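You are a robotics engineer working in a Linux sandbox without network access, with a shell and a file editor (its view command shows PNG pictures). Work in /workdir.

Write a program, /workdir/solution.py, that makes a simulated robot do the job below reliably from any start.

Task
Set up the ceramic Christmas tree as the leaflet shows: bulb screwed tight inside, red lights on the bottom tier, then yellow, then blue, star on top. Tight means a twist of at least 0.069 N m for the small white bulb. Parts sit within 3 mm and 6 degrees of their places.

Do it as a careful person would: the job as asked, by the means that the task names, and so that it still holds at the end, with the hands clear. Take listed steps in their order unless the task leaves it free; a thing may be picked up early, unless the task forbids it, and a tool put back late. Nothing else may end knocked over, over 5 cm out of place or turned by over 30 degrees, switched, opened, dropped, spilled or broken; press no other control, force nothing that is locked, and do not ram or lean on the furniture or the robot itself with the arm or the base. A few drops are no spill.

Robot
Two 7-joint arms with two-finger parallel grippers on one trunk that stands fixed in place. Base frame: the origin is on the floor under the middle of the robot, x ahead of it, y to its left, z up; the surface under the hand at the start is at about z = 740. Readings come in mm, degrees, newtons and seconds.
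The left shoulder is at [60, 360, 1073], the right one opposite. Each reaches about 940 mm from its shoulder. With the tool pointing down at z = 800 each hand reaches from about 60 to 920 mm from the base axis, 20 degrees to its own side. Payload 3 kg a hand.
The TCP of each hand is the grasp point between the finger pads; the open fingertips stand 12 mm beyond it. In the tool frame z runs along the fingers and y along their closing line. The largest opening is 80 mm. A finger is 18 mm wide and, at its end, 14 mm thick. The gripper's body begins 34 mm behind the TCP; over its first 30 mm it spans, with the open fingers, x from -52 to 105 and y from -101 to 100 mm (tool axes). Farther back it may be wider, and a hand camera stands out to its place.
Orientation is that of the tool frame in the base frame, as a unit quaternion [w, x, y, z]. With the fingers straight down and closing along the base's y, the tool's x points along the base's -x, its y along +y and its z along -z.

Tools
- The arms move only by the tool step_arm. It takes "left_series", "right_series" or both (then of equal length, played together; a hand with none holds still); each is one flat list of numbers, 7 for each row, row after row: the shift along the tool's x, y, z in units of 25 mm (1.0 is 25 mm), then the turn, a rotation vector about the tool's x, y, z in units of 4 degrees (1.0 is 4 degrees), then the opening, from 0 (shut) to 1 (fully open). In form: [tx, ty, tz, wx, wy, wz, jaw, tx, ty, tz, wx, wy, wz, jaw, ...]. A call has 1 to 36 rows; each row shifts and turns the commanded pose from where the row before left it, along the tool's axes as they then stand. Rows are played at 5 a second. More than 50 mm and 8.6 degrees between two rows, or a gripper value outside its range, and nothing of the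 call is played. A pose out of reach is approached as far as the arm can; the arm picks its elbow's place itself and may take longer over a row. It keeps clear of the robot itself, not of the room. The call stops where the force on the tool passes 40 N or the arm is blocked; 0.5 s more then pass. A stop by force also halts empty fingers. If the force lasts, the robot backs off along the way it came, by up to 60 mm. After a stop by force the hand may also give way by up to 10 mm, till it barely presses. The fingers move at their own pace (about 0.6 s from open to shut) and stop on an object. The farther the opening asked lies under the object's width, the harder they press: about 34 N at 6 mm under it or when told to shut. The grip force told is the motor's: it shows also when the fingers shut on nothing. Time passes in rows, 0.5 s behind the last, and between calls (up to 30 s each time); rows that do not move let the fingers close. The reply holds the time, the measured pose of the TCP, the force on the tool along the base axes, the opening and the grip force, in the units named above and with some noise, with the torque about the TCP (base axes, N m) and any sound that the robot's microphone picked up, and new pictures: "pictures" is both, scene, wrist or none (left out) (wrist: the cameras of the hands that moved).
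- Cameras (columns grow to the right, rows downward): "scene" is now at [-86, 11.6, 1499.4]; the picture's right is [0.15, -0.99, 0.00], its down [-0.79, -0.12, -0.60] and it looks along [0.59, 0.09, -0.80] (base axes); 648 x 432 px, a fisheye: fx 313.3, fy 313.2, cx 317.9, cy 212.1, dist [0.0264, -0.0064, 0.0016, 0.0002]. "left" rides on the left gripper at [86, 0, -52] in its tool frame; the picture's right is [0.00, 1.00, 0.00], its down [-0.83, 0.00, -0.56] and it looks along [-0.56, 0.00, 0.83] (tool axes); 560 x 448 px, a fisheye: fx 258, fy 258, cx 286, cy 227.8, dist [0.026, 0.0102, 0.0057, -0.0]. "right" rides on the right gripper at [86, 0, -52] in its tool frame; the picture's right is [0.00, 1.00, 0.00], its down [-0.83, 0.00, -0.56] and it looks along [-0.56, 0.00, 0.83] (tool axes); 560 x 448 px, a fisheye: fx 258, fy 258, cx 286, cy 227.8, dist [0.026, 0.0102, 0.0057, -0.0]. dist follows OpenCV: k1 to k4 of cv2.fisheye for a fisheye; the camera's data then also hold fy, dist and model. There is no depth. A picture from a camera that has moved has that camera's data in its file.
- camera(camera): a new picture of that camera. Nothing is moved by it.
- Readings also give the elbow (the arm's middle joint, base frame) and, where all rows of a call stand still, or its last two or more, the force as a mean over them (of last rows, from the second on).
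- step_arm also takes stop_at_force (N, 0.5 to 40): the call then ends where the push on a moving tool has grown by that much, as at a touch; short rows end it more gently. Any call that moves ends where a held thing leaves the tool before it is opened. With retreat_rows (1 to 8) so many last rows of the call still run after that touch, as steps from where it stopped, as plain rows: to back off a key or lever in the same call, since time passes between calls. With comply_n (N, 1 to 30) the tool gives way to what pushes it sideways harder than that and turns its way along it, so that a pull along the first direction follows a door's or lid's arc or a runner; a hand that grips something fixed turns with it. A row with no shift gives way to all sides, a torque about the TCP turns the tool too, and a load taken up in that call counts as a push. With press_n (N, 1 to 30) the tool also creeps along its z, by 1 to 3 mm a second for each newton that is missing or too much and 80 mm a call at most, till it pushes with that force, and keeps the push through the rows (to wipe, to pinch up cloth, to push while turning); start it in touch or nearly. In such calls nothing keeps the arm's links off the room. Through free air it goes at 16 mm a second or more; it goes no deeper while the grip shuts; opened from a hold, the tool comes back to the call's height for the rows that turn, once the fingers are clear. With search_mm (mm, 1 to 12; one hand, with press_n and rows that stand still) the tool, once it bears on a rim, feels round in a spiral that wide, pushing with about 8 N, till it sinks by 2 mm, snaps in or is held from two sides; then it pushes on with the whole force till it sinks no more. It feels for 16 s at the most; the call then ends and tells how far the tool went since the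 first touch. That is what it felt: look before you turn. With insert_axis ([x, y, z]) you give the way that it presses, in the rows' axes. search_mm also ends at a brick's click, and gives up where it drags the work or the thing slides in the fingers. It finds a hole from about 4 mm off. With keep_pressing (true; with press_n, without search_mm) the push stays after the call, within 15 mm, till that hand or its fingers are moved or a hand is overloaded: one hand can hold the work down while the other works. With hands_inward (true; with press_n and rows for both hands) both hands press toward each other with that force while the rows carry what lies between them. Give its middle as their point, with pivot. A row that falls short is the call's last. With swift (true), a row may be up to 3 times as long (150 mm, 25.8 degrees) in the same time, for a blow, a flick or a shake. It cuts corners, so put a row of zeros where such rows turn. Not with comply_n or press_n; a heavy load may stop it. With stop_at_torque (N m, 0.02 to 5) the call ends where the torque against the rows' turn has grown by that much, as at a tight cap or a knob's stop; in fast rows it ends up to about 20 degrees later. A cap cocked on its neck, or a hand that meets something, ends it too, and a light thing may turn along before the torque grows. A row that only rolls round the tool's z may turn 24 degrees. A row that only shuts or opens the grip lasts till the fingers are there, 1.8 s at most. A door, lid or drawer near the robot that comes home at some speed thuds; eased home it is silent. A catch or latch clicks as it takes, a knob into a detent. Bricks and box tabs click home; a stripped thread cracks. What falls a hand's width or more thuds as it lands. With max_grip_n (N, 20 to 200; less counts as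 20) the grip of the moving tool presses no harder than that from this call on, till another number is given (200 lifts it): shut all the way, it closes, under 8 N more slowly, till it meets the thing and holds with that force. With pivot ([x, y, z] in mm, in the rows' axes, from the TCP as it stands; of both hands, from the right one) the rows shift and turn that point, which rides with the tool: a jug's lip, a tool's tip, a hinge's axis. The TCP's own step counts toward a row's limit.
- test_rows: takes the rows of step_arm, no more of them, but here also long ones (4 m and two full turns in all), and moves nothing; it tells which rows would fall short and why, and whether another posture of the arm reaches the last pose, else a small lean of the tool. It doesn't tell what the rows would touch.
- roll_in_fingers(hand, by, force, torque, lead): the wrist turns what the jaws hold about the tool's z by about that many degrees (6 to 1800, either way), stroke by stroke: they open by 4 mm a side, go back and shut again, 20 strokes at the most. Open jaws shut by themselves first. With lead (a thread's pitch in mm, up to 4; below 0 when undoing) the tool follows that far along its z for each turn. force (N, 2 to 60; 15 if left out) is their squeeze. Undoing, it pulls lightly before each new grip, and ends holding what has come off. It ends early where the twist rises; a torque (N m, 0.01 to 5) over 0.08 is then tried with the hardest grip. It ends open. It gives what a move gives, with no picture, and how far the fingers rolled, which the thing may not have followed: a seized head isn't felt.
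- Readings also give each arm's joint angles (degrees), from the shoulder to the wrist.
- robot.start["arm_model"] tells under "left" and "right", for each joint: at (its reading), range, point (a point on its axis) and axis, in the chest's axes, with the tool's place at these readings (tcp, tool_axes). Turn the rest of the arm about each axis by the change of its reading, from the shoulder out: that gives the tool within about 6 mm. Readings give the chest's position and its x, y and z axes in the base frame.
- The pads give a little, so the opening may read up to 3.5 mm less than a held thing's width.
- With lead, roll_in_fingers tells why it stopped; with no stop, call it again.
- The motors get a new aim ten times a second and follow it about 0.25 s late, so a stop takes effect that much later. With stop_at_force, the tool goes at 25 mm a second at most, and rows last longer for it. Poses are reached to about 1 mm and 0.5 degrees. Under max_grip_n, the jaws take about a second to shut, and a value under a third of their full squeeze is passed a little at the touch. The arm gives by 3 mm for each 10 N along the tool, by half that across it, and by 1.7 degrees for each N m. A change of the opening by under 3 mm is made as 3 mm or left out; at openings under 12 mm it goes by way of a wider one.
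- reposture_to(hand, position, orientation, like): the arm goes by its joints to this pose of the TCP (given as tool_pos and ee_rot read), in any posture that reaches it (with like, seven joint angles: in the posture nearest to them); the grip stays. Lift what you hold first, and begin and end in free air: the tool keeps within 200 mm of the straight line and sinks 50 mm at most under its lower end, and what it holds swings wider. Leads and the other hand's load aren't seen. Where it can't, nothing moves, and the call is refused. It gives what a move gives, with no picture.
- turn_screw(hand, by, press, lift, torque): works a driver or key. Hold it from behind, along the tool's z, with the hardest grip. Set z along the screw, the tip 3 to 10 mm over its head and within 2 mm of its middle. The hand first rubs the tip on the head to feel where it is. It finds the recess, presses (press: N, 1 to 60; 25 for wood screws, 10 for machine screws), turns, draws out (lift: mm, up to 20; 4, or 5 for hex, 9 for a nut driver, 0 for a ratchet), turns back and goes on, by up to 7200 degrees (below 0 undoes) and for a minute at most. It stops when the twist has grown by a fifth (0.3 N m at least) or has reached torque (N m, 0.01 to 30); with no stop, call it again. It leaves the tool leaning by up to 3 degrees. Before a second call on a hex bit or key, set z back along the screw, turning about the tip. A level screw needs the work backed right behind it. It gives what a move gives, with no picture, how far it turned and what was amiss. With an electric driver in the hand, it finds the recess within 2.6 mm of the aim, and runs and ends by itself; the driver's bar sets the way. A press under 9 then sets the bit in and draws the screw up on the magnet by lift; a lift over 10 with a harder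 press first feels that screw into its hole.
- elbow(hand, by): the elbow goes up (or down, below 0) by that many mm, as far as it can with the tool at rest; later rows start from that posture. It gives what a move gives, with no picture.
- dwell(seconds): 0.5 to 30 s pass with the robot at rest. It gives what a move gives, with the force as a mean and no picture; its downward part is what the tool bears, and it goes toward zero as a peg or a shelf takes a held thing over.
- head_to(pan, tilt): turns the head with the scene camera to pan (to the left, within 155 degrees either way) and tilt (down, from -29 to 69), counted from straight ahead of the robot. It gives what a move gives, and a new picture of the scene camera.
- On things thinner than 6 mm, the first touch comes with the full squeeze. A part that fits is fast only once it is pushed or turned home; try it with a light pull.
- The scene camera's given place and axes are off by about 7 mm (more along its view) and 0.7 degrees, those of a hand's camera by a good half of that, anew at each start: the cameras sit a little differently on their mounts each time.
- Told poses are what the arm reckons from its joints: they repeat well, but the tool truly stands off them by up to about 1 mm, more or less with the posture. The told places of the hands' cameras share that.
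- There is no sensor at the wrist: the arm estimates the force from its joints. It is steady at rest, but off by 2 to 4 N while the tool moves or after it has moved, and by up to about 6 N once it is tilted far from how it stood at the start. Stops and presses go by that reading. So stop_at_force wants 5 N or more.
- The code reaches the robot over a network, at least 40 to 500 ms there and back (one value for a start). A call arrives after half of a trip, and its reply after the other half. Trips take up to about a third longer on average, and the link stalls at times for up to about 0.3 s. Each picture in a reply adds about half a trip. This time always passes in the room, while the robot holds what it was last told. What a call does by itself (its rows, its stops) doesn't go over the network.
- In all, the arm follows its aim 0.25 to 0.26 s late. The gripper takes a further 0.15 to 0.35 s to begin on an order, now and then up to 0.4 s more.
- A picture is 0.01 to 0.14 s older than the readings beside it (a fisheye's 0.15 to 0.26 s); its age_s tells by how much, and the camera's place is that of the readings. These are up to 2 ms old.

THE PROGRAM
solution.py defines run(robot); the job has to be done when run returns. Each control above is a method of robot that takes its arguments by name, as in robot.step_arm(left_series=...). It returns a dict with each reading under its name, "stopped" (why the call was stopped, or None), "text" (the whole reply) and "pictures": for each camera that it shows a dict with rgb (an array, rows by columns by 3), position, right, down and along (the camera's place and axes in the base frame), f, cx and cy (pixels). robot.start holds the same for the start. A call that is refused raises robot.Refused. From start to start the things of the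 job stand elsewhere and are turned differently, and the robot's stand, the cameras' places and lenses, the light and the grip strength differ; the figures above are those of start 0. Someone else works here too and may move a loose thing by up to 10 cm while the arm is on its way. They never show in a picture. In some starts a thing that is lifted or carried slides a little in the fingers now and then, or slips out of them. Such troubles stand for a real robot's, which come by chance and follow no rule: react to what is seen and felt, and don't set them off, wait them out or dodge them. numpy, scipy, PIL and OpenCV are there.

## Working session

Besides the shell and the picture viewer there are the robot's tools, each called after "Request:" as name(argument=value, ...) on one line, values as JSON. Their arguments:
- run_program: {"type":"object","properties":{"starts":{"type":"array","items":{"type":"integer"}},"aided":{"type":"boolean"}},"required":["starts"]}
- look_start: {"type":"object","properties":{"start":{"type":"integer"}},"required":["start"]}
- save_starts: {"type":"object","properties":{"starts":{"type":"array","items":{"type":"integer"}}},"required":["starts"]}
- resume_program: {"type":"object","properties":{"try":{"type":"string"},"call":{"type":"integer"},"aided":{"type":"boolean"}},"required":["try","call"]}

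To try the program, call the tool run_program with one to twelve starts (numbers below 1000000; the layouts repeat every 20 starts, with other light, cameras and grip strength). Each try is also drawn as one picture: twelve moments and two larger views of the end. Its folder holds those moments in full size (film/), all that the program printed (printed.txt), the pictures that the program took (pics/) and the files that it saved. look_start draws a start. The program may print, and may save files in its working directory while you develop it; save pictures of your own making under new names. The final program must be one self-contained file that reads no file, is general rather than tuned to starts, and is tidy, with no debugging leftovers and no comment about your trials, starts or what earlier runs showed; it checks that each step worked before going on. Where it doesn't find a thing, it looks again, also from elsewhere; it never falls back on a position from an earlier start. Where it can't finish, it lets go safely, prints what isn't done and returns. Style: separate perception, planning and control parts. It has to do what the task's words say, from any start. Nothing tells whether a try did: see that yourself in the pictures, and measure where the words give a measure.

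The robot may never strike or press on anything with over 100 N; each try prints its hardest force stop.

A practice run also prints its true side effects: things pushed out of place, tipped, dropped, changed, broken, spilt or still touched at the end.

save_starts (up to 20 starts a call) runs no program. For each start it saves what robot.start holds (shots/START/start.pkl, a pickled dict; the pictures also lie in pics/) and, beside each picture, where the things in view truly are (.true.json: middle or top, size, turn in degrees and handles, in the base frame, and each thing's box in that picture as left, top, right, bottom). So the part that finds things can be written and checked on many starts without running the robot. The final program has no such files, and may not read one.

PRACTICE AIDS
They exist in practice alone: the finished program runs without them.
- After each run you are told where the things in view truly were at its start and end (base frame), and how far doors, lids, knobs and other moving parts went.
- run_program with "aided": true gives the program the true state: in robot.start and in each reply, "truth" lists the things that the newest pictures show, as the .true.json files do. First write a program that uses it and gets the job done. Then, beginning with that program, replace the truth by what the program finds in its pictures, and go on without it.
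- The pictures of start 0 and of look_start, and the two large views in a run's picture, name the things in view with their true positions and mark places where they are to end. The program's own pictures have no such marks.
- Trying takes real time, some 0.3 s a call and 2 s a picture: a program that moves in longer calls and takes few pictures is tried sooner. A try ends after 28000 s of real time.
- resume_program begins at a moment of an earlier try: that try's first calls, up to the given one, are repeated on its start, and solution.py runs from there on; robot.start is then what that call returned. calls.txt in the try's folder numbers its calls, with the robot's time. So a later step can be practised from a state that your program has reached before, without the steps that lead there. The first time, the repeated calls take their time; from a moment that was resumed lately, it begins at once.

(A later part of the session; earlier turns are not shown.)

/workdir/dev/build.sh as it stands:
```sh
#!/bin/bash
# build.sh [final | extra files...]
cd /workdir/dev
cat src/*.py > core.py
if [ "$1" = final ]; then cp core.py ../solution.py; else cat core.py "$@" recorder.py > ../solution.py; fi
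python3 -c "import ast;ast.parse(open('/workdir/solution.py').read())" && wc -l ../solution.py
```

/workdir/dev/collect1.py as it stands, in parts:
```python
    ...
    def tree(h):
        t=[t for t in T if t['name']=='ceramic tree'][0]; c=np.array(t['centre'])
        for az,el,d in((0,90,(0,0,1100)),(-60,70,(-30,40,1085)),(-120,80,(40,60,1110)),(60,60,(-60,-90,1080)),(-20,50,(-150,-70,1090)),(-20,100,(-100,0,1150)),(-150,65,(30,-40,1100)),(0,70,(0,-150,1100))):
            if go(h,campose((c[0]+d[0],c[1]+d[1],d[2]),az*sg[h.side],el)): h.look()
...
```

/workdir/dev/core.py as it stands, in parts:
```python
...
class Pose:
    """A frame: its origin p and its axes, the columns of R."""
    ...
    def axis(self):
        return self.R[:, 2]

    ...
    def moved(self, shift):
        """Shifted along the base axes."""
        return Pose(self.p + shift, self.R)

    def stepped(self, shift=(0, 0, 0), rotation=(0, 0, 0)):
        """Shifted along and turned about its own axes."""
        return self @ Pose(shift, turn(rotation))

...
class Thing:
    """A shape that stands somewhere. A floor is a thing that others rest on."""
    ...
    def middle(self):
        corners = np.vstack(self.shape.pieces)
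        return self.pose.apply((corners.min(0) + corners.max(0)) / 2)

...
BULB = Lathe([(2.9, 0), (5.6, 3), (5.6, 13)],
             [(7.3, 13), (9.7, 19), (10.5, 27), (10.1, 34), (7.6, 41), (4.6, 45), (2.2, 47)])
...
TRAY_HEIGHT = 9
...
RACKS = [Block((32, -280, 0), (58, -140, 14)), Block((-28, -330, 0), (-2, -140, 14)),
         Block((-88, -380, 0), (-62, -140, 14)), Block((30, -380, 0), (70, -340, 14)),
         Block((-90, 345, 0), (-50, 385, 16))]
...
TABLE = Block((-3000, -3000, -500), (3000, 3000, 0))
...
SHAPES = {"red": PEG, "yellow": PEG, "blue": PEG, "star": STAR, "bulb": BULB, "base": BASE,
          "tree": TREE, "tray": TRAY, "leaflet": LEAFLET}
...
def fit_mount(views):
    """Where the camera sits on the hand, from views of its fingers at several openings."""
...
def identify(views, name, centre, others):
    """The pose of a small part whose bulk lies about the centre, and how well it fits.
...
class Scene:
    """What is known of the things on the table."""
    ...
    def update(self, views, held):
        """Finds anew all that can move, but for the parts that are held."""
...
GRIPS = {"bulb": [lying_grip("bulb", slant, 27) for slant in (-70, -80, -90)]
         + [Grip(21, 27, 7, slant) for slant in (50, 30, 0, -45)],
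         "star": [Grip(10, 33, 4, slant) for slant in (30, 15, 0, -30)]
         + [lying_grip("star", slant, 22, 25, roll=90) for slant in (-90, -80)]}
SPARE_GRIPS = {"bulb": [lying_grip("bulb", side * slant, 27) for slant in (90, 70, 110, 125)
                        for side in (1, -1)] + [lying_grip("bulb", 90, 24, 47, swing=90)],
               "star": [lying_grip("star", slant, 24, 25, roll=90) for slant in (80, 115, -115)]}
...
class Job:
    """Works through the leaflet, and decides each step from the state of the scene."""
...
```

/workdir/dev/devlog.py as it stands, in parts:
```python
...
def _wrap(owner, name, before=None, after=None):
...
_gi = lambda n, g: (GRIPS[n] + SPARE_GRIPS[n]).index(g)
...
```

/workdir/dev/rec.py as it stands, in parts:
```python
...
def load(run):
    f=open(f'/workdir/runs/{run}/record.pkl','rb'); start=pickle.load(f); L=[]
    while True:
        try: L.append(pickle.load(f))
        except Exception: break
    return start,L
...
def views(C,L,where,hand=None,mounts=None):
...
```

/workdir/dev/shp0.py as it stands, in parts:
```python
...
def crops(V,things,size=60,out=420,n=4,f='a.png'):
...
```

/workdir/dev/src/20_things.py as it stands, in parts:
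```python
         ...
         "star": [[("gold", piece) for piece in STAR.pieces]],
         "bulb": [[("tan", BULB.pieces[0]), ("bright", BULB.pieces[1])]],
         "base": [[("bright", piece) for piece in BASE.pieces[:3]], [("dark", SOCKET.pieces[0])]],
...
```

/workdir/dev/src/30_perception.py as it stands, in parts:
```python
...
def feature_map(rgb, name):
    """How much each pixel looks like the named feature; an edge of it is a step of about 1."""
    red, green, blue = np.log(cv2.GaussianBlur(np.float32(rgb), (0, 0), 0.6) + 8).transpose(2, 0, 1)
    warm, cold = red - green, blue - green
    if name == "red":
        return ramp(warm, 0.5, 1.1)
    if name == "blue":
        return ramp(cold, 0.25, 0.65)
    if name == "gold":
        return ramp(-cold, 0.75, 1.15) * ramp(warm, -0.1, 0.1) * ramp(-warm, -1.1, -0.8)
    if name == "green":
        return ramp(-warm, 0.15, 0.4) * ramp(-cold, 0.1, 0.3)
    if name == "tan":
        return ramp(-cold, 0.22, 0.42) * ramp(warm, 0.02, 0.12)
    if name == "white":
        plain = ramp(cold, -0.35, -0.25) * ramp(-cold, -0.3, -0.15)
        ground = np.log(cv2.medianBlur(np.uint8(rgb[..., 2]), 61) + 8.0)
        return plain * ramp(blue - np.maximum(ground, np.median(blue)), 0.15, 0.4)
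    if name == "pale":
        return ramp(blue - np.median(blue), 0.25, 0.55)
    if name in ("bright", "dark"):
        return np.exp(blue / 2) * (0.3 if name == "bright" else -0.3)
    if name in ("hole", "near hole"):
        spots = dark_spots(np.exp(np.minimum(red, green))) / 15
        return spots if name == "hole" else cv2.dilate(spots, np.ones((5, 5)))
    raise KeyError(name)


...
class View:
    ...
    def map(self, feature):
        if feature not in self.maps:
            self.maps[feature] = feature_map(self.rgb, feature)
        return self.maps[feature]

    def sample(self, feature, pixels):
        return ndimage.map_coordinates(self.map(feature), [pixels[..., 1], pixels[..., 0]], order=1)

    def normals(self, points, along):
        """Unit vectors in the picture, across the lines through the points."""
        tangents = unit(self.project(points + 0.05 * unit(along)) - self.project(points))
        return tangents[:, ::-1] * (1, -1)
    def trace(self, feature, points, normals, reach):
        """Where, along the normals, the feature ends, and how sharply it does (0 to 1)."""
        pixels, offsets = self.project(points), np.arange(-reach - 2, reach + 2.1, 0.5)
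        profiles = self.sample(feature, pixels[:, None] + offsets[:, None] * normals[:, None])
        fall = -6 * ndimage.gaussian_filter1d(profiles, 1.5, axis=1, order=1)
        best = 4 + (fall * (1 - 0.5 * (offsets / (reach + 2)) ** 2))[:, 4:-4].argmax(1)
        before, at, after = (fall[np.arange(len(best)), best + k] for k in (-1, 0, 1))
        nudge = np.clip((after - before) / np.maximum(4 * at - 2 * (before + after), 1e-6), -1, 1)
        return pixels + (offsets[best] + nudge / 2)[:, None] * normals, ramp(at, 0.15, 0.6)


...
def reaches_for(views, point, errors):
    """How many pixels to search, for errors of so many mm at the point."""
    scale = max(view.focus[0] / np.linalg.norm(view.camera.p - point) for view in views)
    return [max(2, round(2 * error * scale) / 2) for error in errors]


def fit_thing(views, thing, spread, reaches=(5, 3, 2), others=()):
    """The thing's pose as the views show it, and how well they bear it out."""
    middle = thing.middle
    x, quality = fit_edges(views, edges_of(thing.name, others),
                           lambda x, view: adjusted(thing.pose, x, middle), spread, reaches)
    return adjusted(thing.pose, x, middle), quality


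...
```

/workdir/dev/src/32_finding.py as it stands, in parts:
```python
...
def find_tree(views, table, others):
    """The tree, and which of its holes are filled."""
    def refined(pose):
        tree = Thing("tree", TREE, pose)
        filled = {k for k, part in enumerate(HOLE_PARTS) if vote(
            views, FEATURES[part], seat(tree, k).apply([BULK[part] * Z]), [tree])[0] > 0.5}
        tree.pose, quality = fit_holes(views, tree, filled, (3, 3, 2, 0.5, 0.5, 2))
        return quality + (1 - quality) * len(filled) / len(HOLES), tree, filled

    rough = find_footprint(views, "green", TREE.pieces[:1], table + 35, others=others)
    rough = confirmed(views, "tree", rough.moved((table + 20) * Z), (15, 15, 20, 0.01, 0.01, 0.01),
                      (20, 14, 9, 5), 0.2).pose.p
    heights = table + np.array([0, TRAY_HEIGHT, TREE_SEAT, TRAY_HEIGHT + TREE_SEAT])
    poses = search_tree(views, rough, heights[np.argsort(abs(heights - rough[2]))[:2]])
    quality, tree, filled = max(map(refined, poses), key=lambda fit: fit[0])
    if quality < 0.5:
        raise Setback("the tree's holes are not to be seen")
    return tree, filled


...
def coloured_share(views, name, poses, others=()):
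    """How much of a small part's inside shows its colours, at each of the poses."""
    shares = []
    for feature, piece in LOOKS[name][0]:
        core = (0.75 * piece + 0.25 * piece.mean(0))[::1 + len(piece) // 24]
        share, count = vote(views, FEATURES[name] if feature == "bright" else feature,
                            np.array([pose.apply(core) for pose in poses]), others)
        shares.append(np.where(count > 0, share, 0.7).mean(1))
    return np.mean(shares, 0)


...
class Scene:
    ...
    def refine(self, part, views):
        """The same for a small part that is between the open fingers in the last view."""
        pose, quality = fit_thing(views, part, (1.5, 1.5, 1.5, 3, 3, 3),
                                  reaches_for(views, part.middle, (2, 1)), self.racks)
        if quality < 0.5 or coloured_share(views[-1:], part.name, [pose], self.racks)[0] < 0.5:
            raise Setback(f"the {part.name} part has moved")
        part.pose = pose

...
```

View /workdir/dev/a.png

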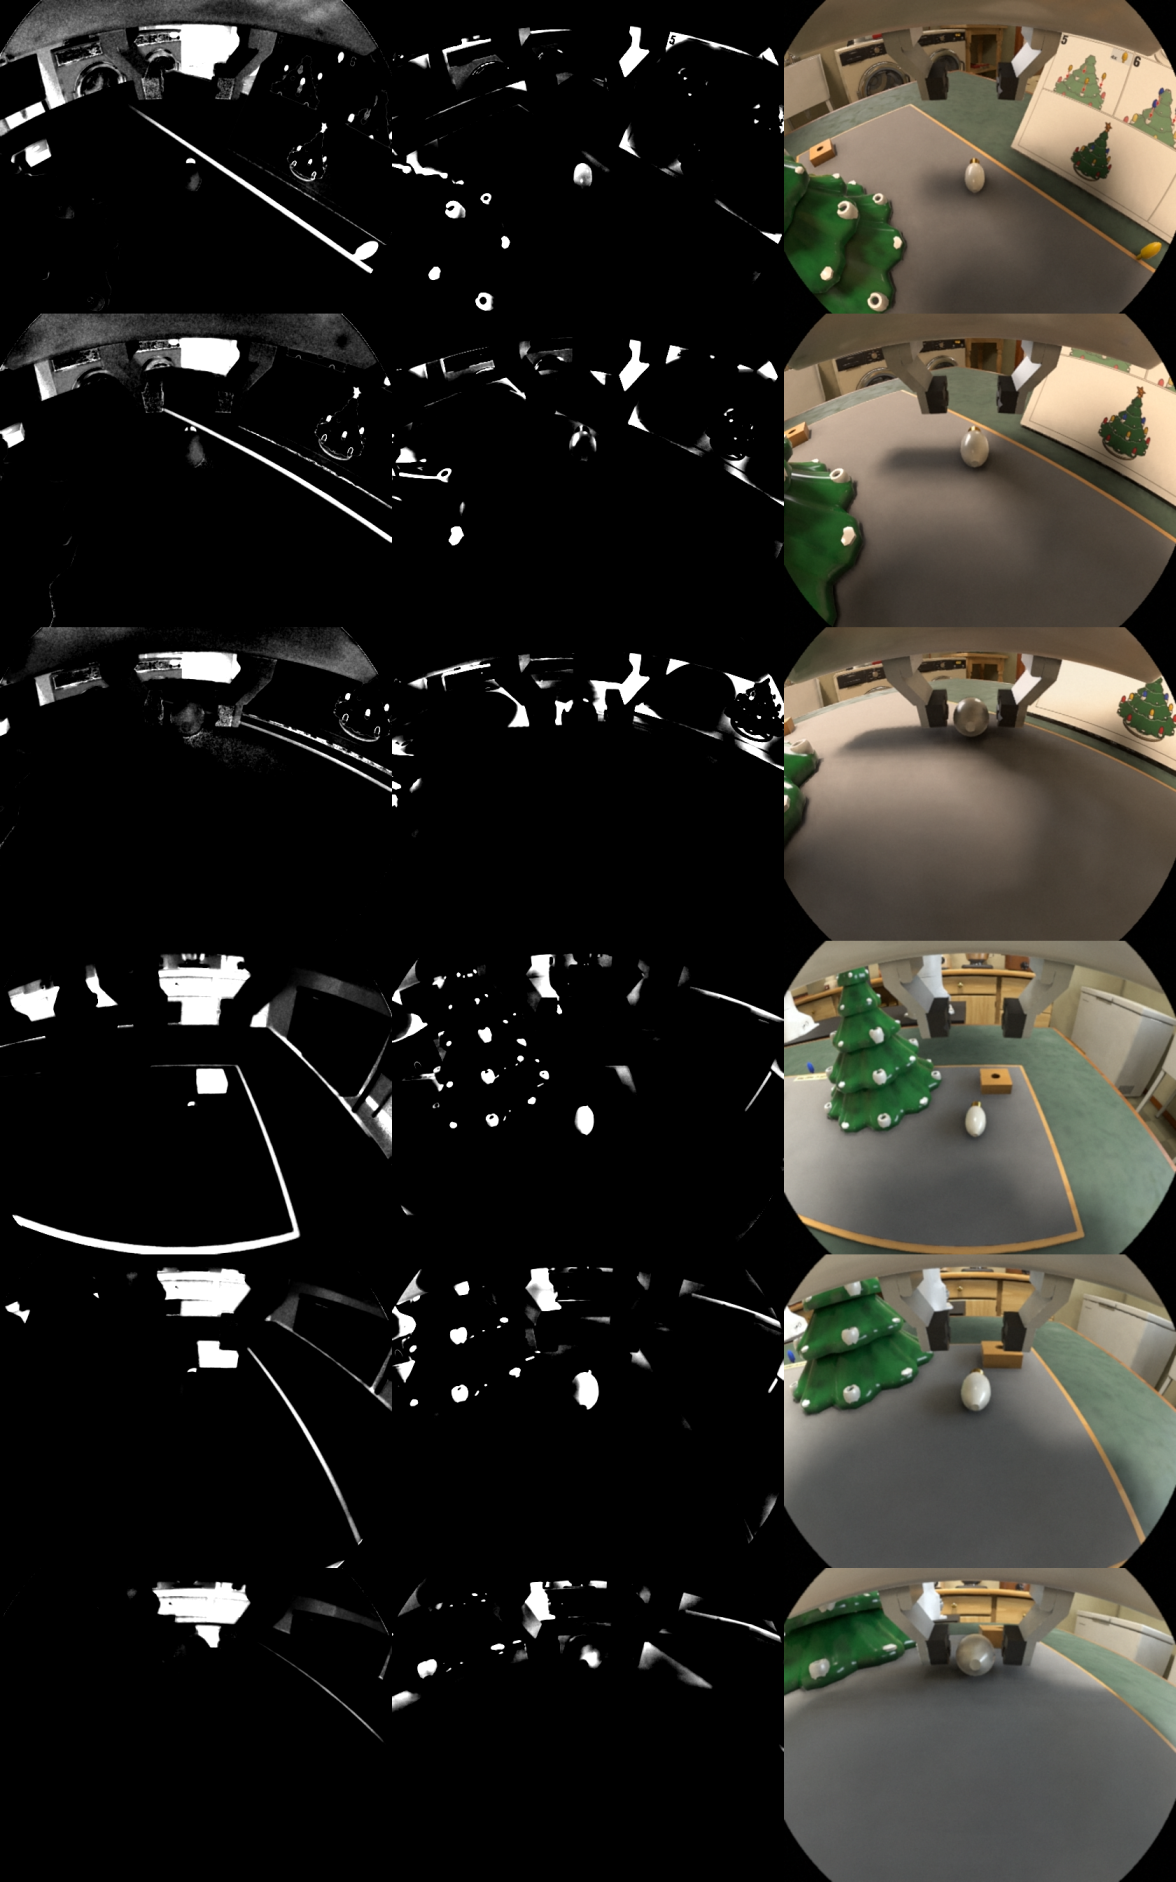

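```bash
cd /workdir/dev; cat > e1.py <<'EOF'
from shp0 import *
VV=[];TT=[]
for run in ('016_start20','016_start21'):
    st,L=load(run)
    ms={}
    for h in('left','right'): ms[h]=fit_mount(views(C,L[:21],'prepare',h)[-3:])[0]
    V=views(C,L[:53],'take',None,ms)
    t=[t for t in V[0].reply['truth'] if 'bulb' in t['name']][0]; print(t)
    c=np.array(t['centre'],float)
    pose,q=identify(V[:2],'bulb',c,[]); print(q,pose.p,pose.axis)
    th=Thing('bulb',BULB,pose); print(th.middle)
    VV+=V; TT+=[th]*3
crops(VV,TT,32,520,3)
EOF
python3 e1.py
```

```text
{'name': 'small white bulb', 'centre': [675.0, 197.0, 759.0], 'size': [21.0, 21.0, 47.0], 'yaw': 1.0, 'tilt': 90, 'foot_top_z': [749.0, 770.0]}
0.7261510408629327 [691.60620886 212.81761243 757.60201899] [-0.67484624 -0.73772905  0.0183959 ]
[675.74732225 195.48097985 758.0343226 ]
{'name': 'small white bulb', 'centre': [591.0, 516.0, 759.0], 'size': [21.0, 21.0, 47.0], 'yaw': 87.0, 'tilt': 90, 'foot_top_z': [746.0, 772.0]}
0.7855355142081466 [567.34092169 517.76048214 758.74423946] [ 0.99771095 -0.06732004  0.00639289]
[590.78712905 516.17846126 758.89447244]
```

View /workdir/dev/a.png

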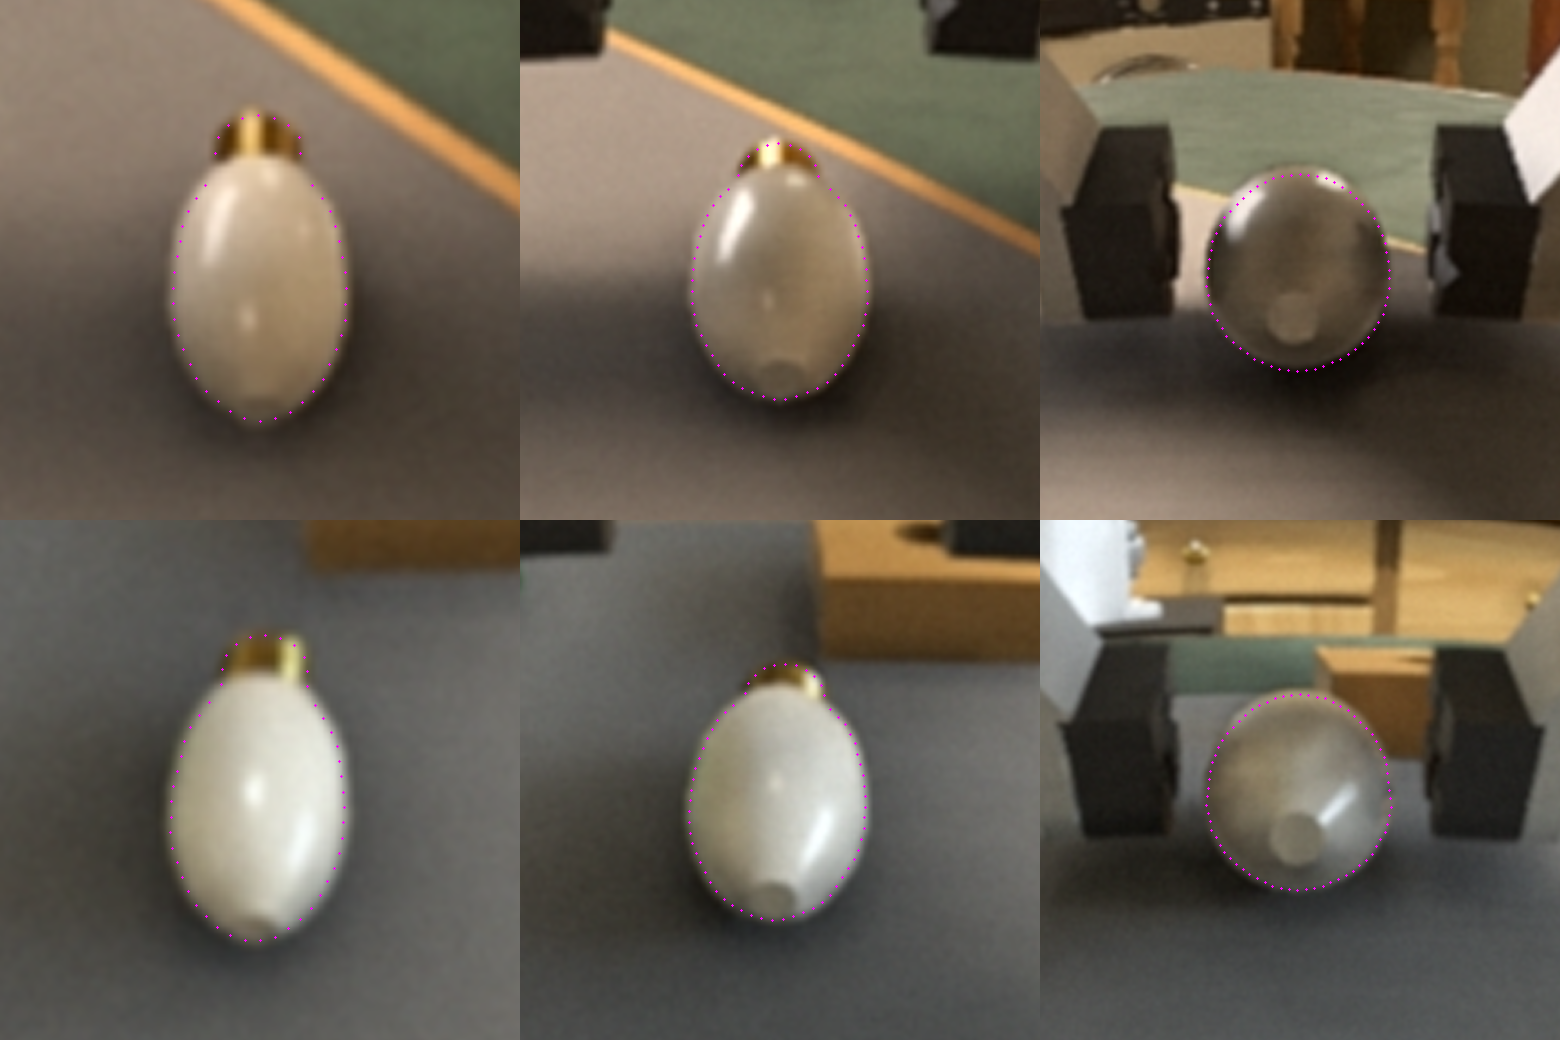

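```bash
cd /workdir; tail -3 runs/016_start2[01]/printed.txt; sed -n 44,58p runs/016_start20/calls.txt | cut -c1-220
```

```text
44 74.7 s reposture_to
45 103.3 s step_arm
46 106.3 s reposture_to
47 109.3 s reposture_to
48 110.7 s step_arm
49 112.5 s step_arm
50 113.6 s step_arm
51 115.6 s step_arm
52 116.7 s step_arm
53 118.1 s step_arm
54 121.0 s step_arm
55 123.0 s reposture_to
56 125.0 s reposture_to
57 126.9 s reposture_to
58 127.8 s step_armtail: option used in invalid context -- 3
```

```bash
cd /workdir; tail -n 3 runs/016_start20/printed.txt runs/016_start21/printed.txt; cd dev; python3 - <<'EOF'
import re
p='src/30_perception.py'; s=open(p).read()
s=s.replace('''    if name in ("hole", "near hole"):''','''    if name == "colour":
        return np.stack([red, green, blue], -1)
    if name in ("hole", "near hole"):''')
s=s.replace('''    def sample(self, feature, pixels):
        return ndimage.map_coordinates(self.map(feature), [pixels[..., 1], pixels[..., 0]], order=1)
''','''    def sample(self, feature, pixels):
        layers = np.moveaxis(np.atleast_3d(self.map(feature)), 2, 0)
        values = [ndimage.map_coordinates(layer, [pixels[..., 1], pixels[..., 0]], order=1)
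                  for layer in layers]
        return np.array(values) if len(values) > 1 else values[0]
''')
s=s.replace('''        fall = -6 * ndimage.gaussian_filter1d(profiles, 1.5, axis=1, order=1)
''','''        fall = -6 * ndimage.gaussian_filter1d(profiles, 1.5, axis=-1, order=1)
        if feature == "colour":     # any change will do: white glass is dark in the hand's shadow
            change = np.linalg.norm(fall, axis=0) + 3 * np.linalg.norm(fall - fall.mean(0), axis=0)
            fall = np.sqrt(0.01 + change) - 0.1
''')
open(p,'w').write(s)
p='src/20_things.py'; s=open(p).read()
s=s.replace('''("bright", BULB.pieces[1])''','''("colour", BULB.pieces[1])''')
open(p,'w').write(s)
p='src/32_finding.py'; s=open(p).read()
s=s.replace('''FEATURES[name] if feature == "bright" else feature''','''FEATURES[name] if feature == "colour" else feature''')
s=s.replace('''if quality < 0.5 or coloured_share(views[-1:], part.name, [pose], self.racks)[0] < 0.5:''','''if quality < 0.5:''')
open(p,'w').write(s)
EOF
./build.sh devlog.py; cat > e1.py <<'EOF'
from shp0 import *
VV=[];TT=[]
for run in ('016_start20','016_start21'):
    st,L=load(run)
    ms={}
    for h in('left','right'): ms[h]=fit_mount(views(C,L[:21],'prepare',h)[-3:])[0]
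    V=views(C,L[:53],'take',None,ms)
    t=[t for t in V[0].reply['truth'] if 'bulb' in t['name']][0]; print(t)
    c=np.array(t['centre'],float)
    pose,q=identify(V[:2],'bulb',c,[]); print(q,pose.p,pose.axis)
    th=Thing('bulb',BULB,pose); print(th.middle)
    for sel in ([0],[1],[2],[0,1,2]):
        W=[V[k] for k in sel]
        pose,q=fit_thing(W,th,(1.5,1.5,1.5,3,3,3),reaches_for(W,th.middle,(2,1))); print(sel,round(q,2),Thing('b',BULB,pose).middle.round(1),pose.axis.round(3))
    for d in ((8,0,0),(0,8,0),(30,0,0),(0,-30,0)):
        t2=Thing('bulb',BULB,th.pose.moved(d)); print(d,[round(fit_thing([v],t2,(1.5,1.5,1.5,3,3,3),reaches_for([v],th.middle,(2,1)))[1],2) for v in V])
    th.pose=pose
    VV+=V; TT+=[th]*3
crops(VV,TT,32,520,3)
EOF
python3 e1.py
```

```text
==> runs/016_start20/printed.txt <==
Looking again: the bulb part has moved.
Not done: bulb, tree, red, yellow, blue, star
real 1705 s, cpu 301 s

==> runs/016_start21/printed.txt <==
Looking again: the bulb part has moved.
Not done: bulb, tree, red, yellow, blue, star
real 1939 s, cpu 308 s
2098 ../solution.py
{'name': 'small white bulb', 'centre': [675.0, 197.0, 759.0], 'size': [21.0, 21.0, 47.0], 'yaw': 1.0, 'tilt': 90, 'foot_top_z': [749.0, 770.0]}
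0.7498340408247542 [691.56694247 212.72433318 757.55534521] [-0.67564525 -0.73692759  0.02100515]
[675.68927903 195.40653476 758.04896627]
[0] 1.0 [675.5 195.3 758.4] [-0.673 -0.739  0.024]
[1] 0.92 [675.3 195.  758.4] [-0.677 -0.736  0.02 ]
[2] 0.85 [675.2 195.5 758.6] [-0.651 -0.759  0.009]
[0, 1, 2] 0.9 [675.2 195.  758.6] [-0.673 -0.739  0.021]
(8, 0, 0) [np.float64(0.16), np.float64(0.39), np.float64(0.37)]
(0, 8, 0) [np.float64(0.36), np.float64(0.27), np.float64(0.42)]
(30, 0, 0) [np.float64(0.29), np.float64(0.35), np.float64(0.57)]
(0, -30, 0) [np.float64(0.15), np.float64(0.24), np.float64(0.32)]
{'name': 'small white bulb', 'centre': [591.0, 516.0, 759.0], 'size': [21.0, 21.0, 47.0], 'yaw': 87.0, 'tilt': 90, 'foot_top_z': [746.0, 772.0]}
0.7879737757741205 [567.64437084 517.79087779 758.83498015] [ 0.9975216  -0.06963639  0.01007108]
[591.08612849 516.15442265 759.07165057]
[0] 0.92 [591.3 516.2 759.4] [ 0.997 -0.072  0.026]
[1] 0.94 [591.9 516.1 759.6] [ 0.998 -0.067  0.006]
[2] 0.99 [592.4 516.1 759.7] [ 0.997 -0.074 -0.022]
[0, 1, 2] 0.94 [591.6 516.2 759.4] [ 0.997 -0.075 -0.008]
(8, 0, 0) [np.float64(0.63), np.float64(0.68), np.float64(0.72)]
(0, 8, 0) [np.float64(0.29), np.float64(0.27), np.float64(0.36)]
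(30, 0, 0) [np.float64(0.14), np.float64(0.09), np.float64(0.18)]
(0, -30, 0) [np.float64(0.08), np.float64(0.09), np.float64(0.25)]
```

```bash
cd /workdir/dev; cat >> devlog.py <<'EOF'

# ---- state snapshots, for resuming
import pickle as _pk, json as _json
def _pp(p): return (p.p.tolist(), p.R.tolist())
def _snap(job):
    c = job.crew; s = c.scene
    if not s: return
    d = dict(tray=_pp(s.tray.pose), leaflet=_pp(s.leaflet.pose), tree=_pp(s.tree.pose), base=_pp(s.base.pose),
             loose=[(t.name, _pp(t.pose)) for t in s.loose], filled=sorted(int(k) for k in s.filled), bulb_in=s.bulb_in, held=s.held,
             job={k: v for k, v in vars(job).items() if isinstance(v, (bool, int, float))},
             hands={k: dict(mount=_pp(h.mount), opening=float(h.opening), load=h.load and (h.load.name, _pp(h.load.pose), _gi(h.load.name, h.grip), _pp(h.hold))) for k, h in c.hands.items()})
    with open("states.jsonl", "a") as f: f.write(_json.dumps([_STATE["n"], d]) + "\n")
def _scene_from(d):
    s = Scene.__new__(Scene)
    for n in ("tray", "leaflet", "tree", "base"): setattr(s, n, Thing(n, SHAPES[n], Pose(*d[n])))
    s.tray.floor = True
    s.table = Thing("table", TABLE, s.tray.pose.stepped(-TRAY_HEIGHT * Z), floor=True)
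    s.racks = [Thing("rack", rack, s.tray.pose) for rack in RACKS]
    s.loose = [Thing(n, SHAPES[n], Pose(*p)) for n, p in d["loose"]]
    s.filled, s.bulb_in, s.held = set(d["filled"]), d["bulb_in"], d["held"]
    return s
_wrap(Job, "step", before=_snap)
def _resume(run, n, survey=False):
    d = [d for k, d in map(_json.loads, open(f"/workdir/runs/{run}/states.jsonl")) if k == n][-1]
    model = _pk.load(open(f"/workdir/runs/{run}/record.pkl", "rb"))["arm_model"]
    init = Job.__init__
    def new(job, robot):
        robot.start.setdefault("arm_model", model)
        init(job, robot); c = job.crew; _STATE["n"] = n
        c.scene = _scene_from(d); vars(job).update(d["job"])
        for k, h in c.hands.items():
            e = d["hands"][k]; h.mount, h.opening = Pose(*e["mount"]), e["opening"]
            if e["load"]:
                name, p, g, hold = e["load"]
                h.load, h.grip, h.hold = Thing(name, SHAPES[name], Pose(*p)), (GRIPS[name] + SPARE_GRIPS[name])[g], Pose(*hold)
        c.prepare = lambda: None
        if not survey:
            c.withdraw = lambda: vars(c).pop("withdraw"); c.survey = lambda: vars(c).pop("survey")
    Job.__init__ = new
EOF
echo 'Job.MOST_SETBACKS = 1' > opt.py; ./build.sh devlog.py opt.py; cat t_scene.py; (python3 t_scene.py > o1.txt 2>&1 &)
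```

```text
2138 ../solution.py
from shp0 import *
import os
for run in sys.argv[1:] or RUNS:
    st,L=load(run); T=truth(stnum(run)%20); V=views(C,L,'survey',None,mounts_of(C,run)); t0=time.time()
    S=Scene(V); S.update(V,[]); s=run[-2:]+' n=%d %s'%(len(S.loose),S.filled)
    for p in S.loose:
        t=min([t for t in T if short(t['name'])==p.name],key=lambda t:np.linalg.norm(p.middle-t['centre'])); e=np.linalg.norm(p.middle-t['centre'])
        if e>8: s+=' FALSE %s %s'%(p.name,p.middle.round())
        elif t['tilt']>20 or p.pose.tilt>10: s+=' (%s e%.0f t%.0f/%d h%.0f y%d)'%(p.name[:3],e,p.pose.tilt,t['tilt'],heading_of(p.pose.axis),t['yaw'])
    l=S.tray.pose.inverse()@S.leaflet.pose
    print(s,'leaf',l.p.round(),heading_of(l.R[:,0]).round(),'%.0fs'%(time.time()-t0),flush=True)
    pickle.dump(dict(leaf=S.leaflet.pose,tray=S.tray.pose,loose=[(p.name,p.pose) for p in S.loose]),open('scene_%d.pkl'%(stnum(run)%20),'wb'))
```

Request:
run_program(starts=[20,21], aided=true)

```text
start 20: the program ran to its end; ended at 462 s after 197 calls; force stops 0; side effects: none; picture: runs/017_start20/film.png
truly, at the start (base frame, mm): tree base middle [552.0, -7.0, 770.0], turned -117.0 degrees; ceramic tree middle [494.0, 219.0, 842.0], turned 27.0 degrees; red peg light middle [476.0, -182.0, 766.0], turned 146.0 degrees; red peg light middle [717.0, -135.0, 766.0], turned -9.0 degrees; red peg light middle [642.0, -395.0, 757.0], turned 80.0 degrees; red peg light middle [665.0, -102.0, 766.0], turned -177.0 degrees; red peg light middle [434.0, -302.0, 757.0], turned 46.0 degrees; yellow peg light middle [494.0, -133.0, 766.0], turned 51.0 degrees; yellow peg light middle [498.0, -396.0, 757.0], turned -76.0 degrees; yellow peg light middle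 [717.0, 1.0, 766.0], turned -162.0 degrees; yellow peg light middle [552.0, -320.0, 766.0], turned -100.0 degrees; blue peg light middle [456.0, -140.0, 757.0], turned 53.0 degrees; blue peg light middle [701.0, -48.0, 766.0], turned 36.0 degrees; blue peg light middle [487.0, -227.0, 766.0], turned -99.0 degrees; orange star middle [640.0, -330.0, 780.0], turned -90.0 degrees; small white bulb middle [675.0, 197.0, 759.0], turned 1.0 degrees
truly, at the end (base frame, mm): tree base middle [551.0, -8.0, 770.0], turned -117.0 degrees; ceramic tree middle [494.0, 218.0, 842.0], turned 26.0 degrees; red peg light middle [476.0, -182.0, 766.0], turned 146.0 degrees; red peg light middle [717.0, -135.0, 766.0], turned -9.0 degrees; red peg light middle [642.0, -395.0, 757.0], turned 80.0 degrees; red peg light middle [665.0, -102.0, 766.0], turned -177.0 degrees; red peg light middle [434.0, -302.0, 757.0], turned 46.0 degrees; yellow peg light middle [494.0, -133.0, 766.0], turned 51.0 degrees; yellow peg light middle [498.0, -396.0, 757.0], turned -76.0 degrees; yellow peg light middle [383.0, -210.0, 757.0], turned -165.0 degrees; yellow peg light middle [552.0, -320.0, 766.0], turned -100.0 degrees; blue peg light middle [456.0, -140.0, 757.0], turned 53.0 degrees; blue peg light middle [701.0, -48.0, 766.0], turned 36.0 degrees; blue peg light middle [487.0, -227.0, 766.0], turned -99.0 degrees; orange star middle [640.0, -330.0, 780.0], turned -90.0 degrees; small white bulb middle [551.0, -8.0, 798.0], turned -38.0 degrees
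Looking again: the tree doesn't go down into its place.
Looking again: the tree doesn't go down into its place.
Not done: tree, red, yellow, blue, star
real 706 s, cpu 48 s

start 21: the program ran to its end; ended at 431 s after 173 calls; force stops 0; side effects: none; picture: runs/017_start21/film.png
truly, at the start (base frame, mm): tree base middle [591.0, 110.0, 770.0], turned 80.0 degrees; ceramic tree middle [519.0, 379.0, 842.0], turned -101.0 degrees; red peg light middle [730.0, 104.0, 757.0], turned 73.0 degrees; red peg light middle [613.0, -93.0, 766.0], turned 94.0 degrees; red peg light middle [656.0, -239.0, 766.0], turned -95.0 degrees; red peg light middle [462.0, 4.0, 755.0], turned -100.0 degrees; red peg light middle [430.0, -135.0, 757.0], turned -23.0 degrees; yellow peg light middle [690.0, 65.0, 766.0], turned -23.0 degrees; yellow peg light middle [613.0, -121.0, 766.0], turned -39.0 degrees; yellow peg light middle [668.0, -89.0, 766.0], turned -38.0 degrees; yellow peg light middle [505.0, -248.0, 757.0], turned -120.0 degrees; blue peg light middle [692.0, -10.0, 766.0], turned -8.0 degrees; blue peg light middle [709.0, 186.0, 766.0], turned 170.0 degrees; blue peg light middle [455.0, 166.0, 757.0], turned 128.0 degrees; orange star middle [640.0, -180.0, 780.0], turned -90.0 degrees; small white bulb middle [591.0, 516.0, 759.0], turned 87.0 degrees
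truly, at the end (base frame, mm): tree base middle [590.0, 110.0, 770.0], turned 76.0 degrees; ceramic tree middle [519.0, 378.0, 842.0], turned -98.0 degrees; red peg light middle [381.0, -89.0, 746.0], turned -12.0 degrees; red peg light middle [613.0, -93.0, 766.0], turned 94.0 degrees; red peg light middle [656.0, -239.0, 766.0], turned -95.0 degrees; red peg light middle [462.0, 4.0, 755.0], turned -100.0 degrees; red peg light middle [430.0, -135.0, 757.0], turned -23.0 degrees; yellow peg light middle [358.0, -1.0, 757.0], turned -84.0 degrees; yellow peg light middle [613.0, -121.0, 766.0], turned -39.0 degrees; yellow peg light middle [668.0, -89.0, 766.0], turned -38.0 degrees; yellow peg light middle [505.0, -248.0, 757.0], turned -120.0 degrees; blue peg light middle [692.0, -10.0, 766.0], turned -8.0 degrees; blue peg light middle [709.0, 186.0, 766.0], turned 170.0 degrees; blue peg light middle [455.0, 166.0, 757.0], turned 128.0 degrees; orange star middle [640.0, -180.0, 780.0], turned -90.0 degrees; small white bulb middle [590.0, 110.0, 798.0], turned 48.0 degrees
Looking again: the red is not where it was.
Looking again: the tree part slipped out of the fingers.
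Not done: tree, red, yellow, blue, star
real 623 s, cpu 50 s
```

```bash
cd /workdir; cat runs/017_start20/log.txt; cat runs/017_start21/log.txt; cat dev/o1.txt
```

```text
  11    17 mount (-1.08,-0.49,-5.17,-0.05,0.02,0.47) q0.94
  19    30 mount (-1.69,-1.32,-5.04,0.06,-0.20,-0.11) q0.99
  20    33 SURVEY
  44    70    tray (589.1,28.5,749.8) tree (492.1,220.8,749.1) base (551.1,-7.8,749.0) loose 14 filled 0
  44    70 TAKE bulb right g0 (674,196,760) t85 s-0.4
  48   101    confirm bulb d(0.4,-2.0,1.0) t86.5 q1.00 err(-0.7,-3.1,1.2) tt90
  49   103    refind bulb d(0.6,0.5,-0.1) t88.4 q0.75 err(-0.2,-2.7,0.3) tt90
  51   106    feel short (-1.0,-0.0,-0.5) dF(-0.9,-2.1,0.8)
  52   107    refine bulb d(0.5,0.7,-0.2) t89.7 q0.95 err(0.4,-2.0,-0.3) tt90
  53   108    grasp w20.0 off(-1.2,0.0,1.0) a1.4
  55   111  INSERT
  60   119    refind base d(0.8,-0.3,-0.1) t0.6 q0.70 err(-0.3,-1.1,-0.1) tt0
  60   119    still True q0.61 (0.8,0.1,-0.8,0.4)
  62   122    feel short (0.7,0.4,0.6) dF(0.0,0.3,-1.1)
  63   124    still True q0.82 (0.1,-0.0,-2.1,2.4)
  67   130    accepted None q0.82
  67   130 SCREW
  72   137    refind base d(-0.1,-0.6,-0.7) t0.7 q0.96 err(0.0,-1.6,-0.8) tt0
  74   141    feel short (-0.4,0.3,-0.2) dF(-2.0,-0.3,1.6)
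  76   204    roll 1010.0 7
  77   226    stopped: the twist at the wrist rose to the torque asked for
  77   226    roll 42.0 2
  80   234    feel short (-0.3,0.1,6.5) dF(1.5,1.8,-0.1)
  81   235 TAKE yellow right g3 (716,0,764) t4 s-0.3
  84   242    confirm yellow d(2.1,-0.5,-0.0) t4.5 q1.00 err(1.2,-1.6,-1.5) tt0
  85   244    refind yellow d(-0.6,0.0,-0.5) t2.3 q1.01 err(1.2,-1.6,-2.0) tt0
  87   247    feel short (-0.6,0.2,-0.7) dF(0.0,-1.0,0.7)
  88   248    refine yellow d(-0.6,-0.0,1.0) t2.1 q0.95 err(0.7,-1.6,-1.0) tt0
  89   250    grasp w11.1 off(-0.1,0.0,-1.6) a0.2
  91   252  ASIDE
  95   261    feel short (-0.6,0.6,0.3) dF(0.0,1.2,-0.6)
  99   267    refind yellow d(-1.8,1.1,2.8) t3.4 q0.92 err(-1.7,-0.0,3.6) tt0
  99   267 CARRY tree left (492,221,749) (552,-9,782) turn-40
 105   281    refind base d(-0.3,2.1,1.8) t0.3 q0.97 err(0.5,1.5,1.0) tt0
 106   284    refind tree d(-0.2,2.0,4.0) t0.2 q0.82 err(-2.0,4.2,4.6) tt0
 107   285    refind tree d(0.5,-0.2,-0.6) t0.3 q0.82 err(-1.7,4.1,4.0) tt0
 109   289    feel short (0.4,-0.5,-0.3) dF(0.0,-0.2,1.2)
 110   290    grasp w35.1 off(0.6,-0.0,-0.3) a0.2
 113   299    tree in hand (-0.1,-0.1,0.2,-0.4,-0.1,0.1) q0.88
 115   303    feel short (0.6,0.7,6.3) dF(1.9,-0.9,0.7)
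 117   305    tree in hand (0.0,0.1,0.1,-0.0,-0.0,-0.0) q0.88
 119   308    feel short (-0.0,0.1,6.3) dF(-0.9,-0.6,1.6)
 121   310    tree in hand (-0.0,0.1,-0.1,0.1,0.1,-0.0) q0.88
 123   313    feel short (-0.2,0.2,6.2) dF(2.5,2.1,3.2)
 125   315    tree in hand (-0.2,0.2,-0.1,0.2,0.1,-0.1) q0.88
 127   318    feel short (0.3,0.4,6.0) dF(-1.2,-0.5,-0.6)
 128   320 !! the tree doesn't go down into its place q0.88
 131   327    tree in hand (0.7,-0.1,-0.1,0.0,-0.3,0.2) q0.88
 133   332    feel short (0.2,-0.4,3.2) dF(1.3,0.8,0.3)
 136   338    refind tree d(-0.3,-0.1,-0.6) t0.4 q0.82 err(-1.6,4.3,3.6) tt0
 137   340 SURVEY
 161   379    tray (589.1,28.5,749.8) tree (492.5,219.6,748.3) base (550.5,-8.4,749.2) loose 13 filled 0
 161   379 CARRY tree left (493,220,748) (551,-8,783) turn-40
 165   403    refind base d(1.4,1.4,0.0) t0.2 q0.97 err(0.9,1.1,0.2) tt0
 166   406    refind tree d(-0.2,2.4,4.7) t0.2 q0.82 err(-1.7,4.3,4.4) tt0
 167   407    refind tree d(-0.2,-0.0,-0.1) t0.3 q0.77 err(-1.8,4.4,4.4) tt0
 169   411    feel short (0.5,0.1,0.6) dF(1.8,1.9,1.1)
 170   413    grasp w34.9 off(0.0,0.0,0.3) a0.1
 173   421    tree in hand (-0.5,-0.3,-0.2,-0.5,0.3,-0.2) q0.88
 175   425    feel short (-0.0,0.4,7.2) dF(-1.0,-0.1,2.6)
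 177   427    tree in hand (-0.2,-0.0,-0.1,-0.1,0.1,-0.1) q0.88
 179   430    feel short (0.6,0.3,7.2) dF(-1.9,0.2,3.1)
 181   432    tree in hand (-0.1,0.2,0.3,0.0,0.0,-0.0) q0.88
 183   435    feel short (0.2,0.3,7.5) dF(0.4,-1.5,1.3)
 185   437    tree in hand (-0.1,0.2,-0.2,0.1,0.1,0.0) q0.88
 187   440    feel short (-0.1,0.7,7.0) dF(1.9,-0.8,1.5)
 188   441 !! the tree doesn't go down into its place q0.88
 191   449    tree in hand (0.7,0.5,-0.1,0.2,-0.4,0.2) q0.88
 193   454    feel short (0.5,0.3,3.4) dF(-1.8,-0.6,3.2)
 196   460    refind tree d(0.6,-0.0,-1.0) t0.2 q0.86 err(-1.7,4.4,3.8) tt0
  11    17 mount (0.34,-0.34,2.28,0.33,-0.10,-0.29) q0.79
  19    32 mount (-1.35,0.20,2.97,-0.13,-0.15,0.30) q0.98
  20    35 SURVEY
  44    72    tray (590.4,179.6,749.7) tree (519.9,379.1,749.0) base (591.2,110.0,748.9) loose 14 filled 0
  44    72 TAKE bulb left g0 (591,516,762) t88 s-0.4
  48   101    confirm bulb d(2.9,0.5,-0.2) t87.5 q0.94 err(2.8,-0.2,2.6) tt90
  49   103    refind bulb d(-1.2,0.3,-0.8) t89.2 q0.78 err(1.6,0.1,1.2) tt90
  51   106    feel short (-0.3,-0.6,-0.3) dF(0.3,0.1,-0.4)
  52   107    refine bulb d(-0.9,0.1,-0.1) t90.6 q0.93 err(0.7,0.2,0.5) tt90
  53   109    grasp w19.5 off(-0.5,-0.0,1.2) a1.3
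  55   112  INSERT
  60   124    refind base d(0.0,0.5,0.3) t0.9 q0.70 err(0.4,0.8,0.3) tt0
  60   124    still False q0.53 (3.7,0.2,2.3,3.1)
  60   124  STATION
  75   154    hold change (-4.9,-0.1,-3.6,-0.1,2.8,0.0) q0.72
  79   166    refind base d(-0.3,-0.3,0.3) t0.2 q0.76 err(0.1,0.2,0.6) tt0
  81   170    feel short (0.2,0.2,-0.4) dF(-0.3,0.7,0.1)
  82   171    still True q0.85 (0.1,0.0,-2.0,2.8)
  86   177    accepted None q0.85
  86   177 SCREW
  91   186    refind base d(0.4,0.2,-0.4) t0.3 q0.98 err(0.4,0.3,0.2) tt0
  93   189    feel short (0.2,0.5,-0.4) dF(-1.0,-0.7,-0.1)
  95   261    stopped: the twist at the wrist rose to the torque asked for
  95   261    roll 1042.0 8
  98   269    feel short (0.5,0.5,6.3) dF(-0.4,0.0,0.8)
  99   271 TAKE red left g3 (731,104,757) t3 s-0.3
 102   280    confirm red d(1.2,1.0,-0.2) t6.1 q1.00 err(0.8,0.8,-0.1) tt0
 103   282    refind red d(-1.1,0.3,-0.5) t3.2 q0.96 err(0.7,1.2,-0.6) tt0
 105   285    feel short (0.3,0.3,-0.2) dF(0.4,0.4,0.6)
 106   286    refine red d(0.6,-0.6,-0.1) t3.7 q0.79 err(1.1,0.7,-0.7) tt0
 107   288    grasp w11.1 off(0.1,-0.0,-0.3) a0.6
 109   290  ASIDE
 113   298    feel short (0.0,0.4,0.5) dF(0.0,-0.3,-0.3)
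 117   304 !! the red is not where it was q0.48
 119   309 SURVEY
 143   349    tray (590.4,179.6,749.7) tree (520.0,379.3,748.6) base (590.4,110.1,748.9) loose 13 filled 0
 143   349 TAKE yellow left g2 (690,65,765) t3 s-0.3
 147   376    confirm yellow d(-2.9,-1.4,-0.3) t2.1 q1.00 err(-1.3,-0.3,-0.9) tt0
 148   378    refind yellow d(0.7,-0.2,0.5) t2.2 q0.97 err(-0.7,-0.4,-0.4) tt0
 150   381    feel short (0.3,-0.2,0.5) dF(0.2,-0.9,0.9)
 151   382    refine yellow d(0.0,0.2,0.6) t3.1 q0.92 err(-0.5,0.0,0.2) tt0
 152   384    grasp w11.1 off(0.4,0.0,-0.2) a1.0
 154   387  ASIDE
 157   393    feel short (0.1,0.3,0.1) dF(0.4,0.0,0.0)
 161   399    refind yellow d(0.4,0.8,-0.8) t3.6 q1.02 err(-0.7,0.6,-0.1) tt0
 161   399 CARRY tree left (520,379,749) (591,110,783) turn-40
 165   413    refind base d(-0.1,0.2,0.8) t0.5 q0.97 err(0.4,0.3,0.7) tt0
 166   417    refind tree d(-0.6,0.7,4.1) t0.3 q1.00 err(0.3,1.5,4.2) tt0
 167   419    refind tree d(-0.1,0.2,-0.3) t0.3 q0.90 err(0.1,1.7,3.9) tt0
 169   422    feel short (-0.4,0.1,0.2) dF(0.0,-0.2,0.1)
 170   424    grasp w34.8 off(-0.4,0.0,0.3) a0.1
 171   426    stopped: stopped in row 9 (left hand): the held thing left the tool; the commanded pose is now the measured one
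 171   426 !! the left hand was stopped: stopped in row 9 (left hand): the held thing left the tool; the commanded pose is now the measured one q0.90
 172   429 !! the tree part slipped out of the fingers q0.90
20 n=14 set() (bul e1 t86/90 h-133 y1) leaf [176. -29.  -9.] 2.0 15s
21 n=14 set() (bul e4 t90/90 h-3 y87) (red e1 t91/90 h-9 y-100) leaf [176.   9.  -9.] -2.0 13s
22 n=14 set() (bul e4 t85/90 h-47 y45) (red e2 t85/90 h178 y-90) leaf [177. -41.  -9.] -1.0 18s
23 n=14 set() (bul e1 t86/90 h-165 y-33) (red e3 t91/90 h-15 y-104) leaf [168. -36.  -9.] 4.0 23s
26 n=14 set() (bul e4 t85/90 h-35 y56) leaf [175.  20.  -9.] 1.0 21s
30 n=14 set() (bul e1 t87/88 h56 y-28) (yel e7 t94/90 h172 y79) leaf [175. -18.  -9.] 1.0 22s
31 n=14 set() (bul e1 t83/90 h-141 y-52) (blu e2 t93/90 h-13 y-102) leaf [192. 112.  -9.] 1.0 19s
32 n=14 set() (bul e2 t90/90 h100 y-170) (yel e1 t81/90 h-153 y124) leaf [182. -95.  -9.] 1.0 19s
33 n=14 set() (bul e3 t89/90 h135 y-134) (red e6 t91/90 h0 y-89) leaf [160. -88.  -9.] 2.0 22s
34 n=14 set() (bul e1 t89/90 h44 y132) (blu e5 t90/90 h179 y-90) leaf [172. -49. -10.] 4.0 29s
36 n=14 set() (bul e6 t89/90 h85 y175) leaf [192.  74.  -9.] -1.0 24s
37 n=14 set() (bul e2 t86/90 h-98 y-8) (red e1 t87/90 h26 y-64) (blu e2 t104/102 h18 y105) leaf [167. -26.  -9.] -1.0 21s
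```

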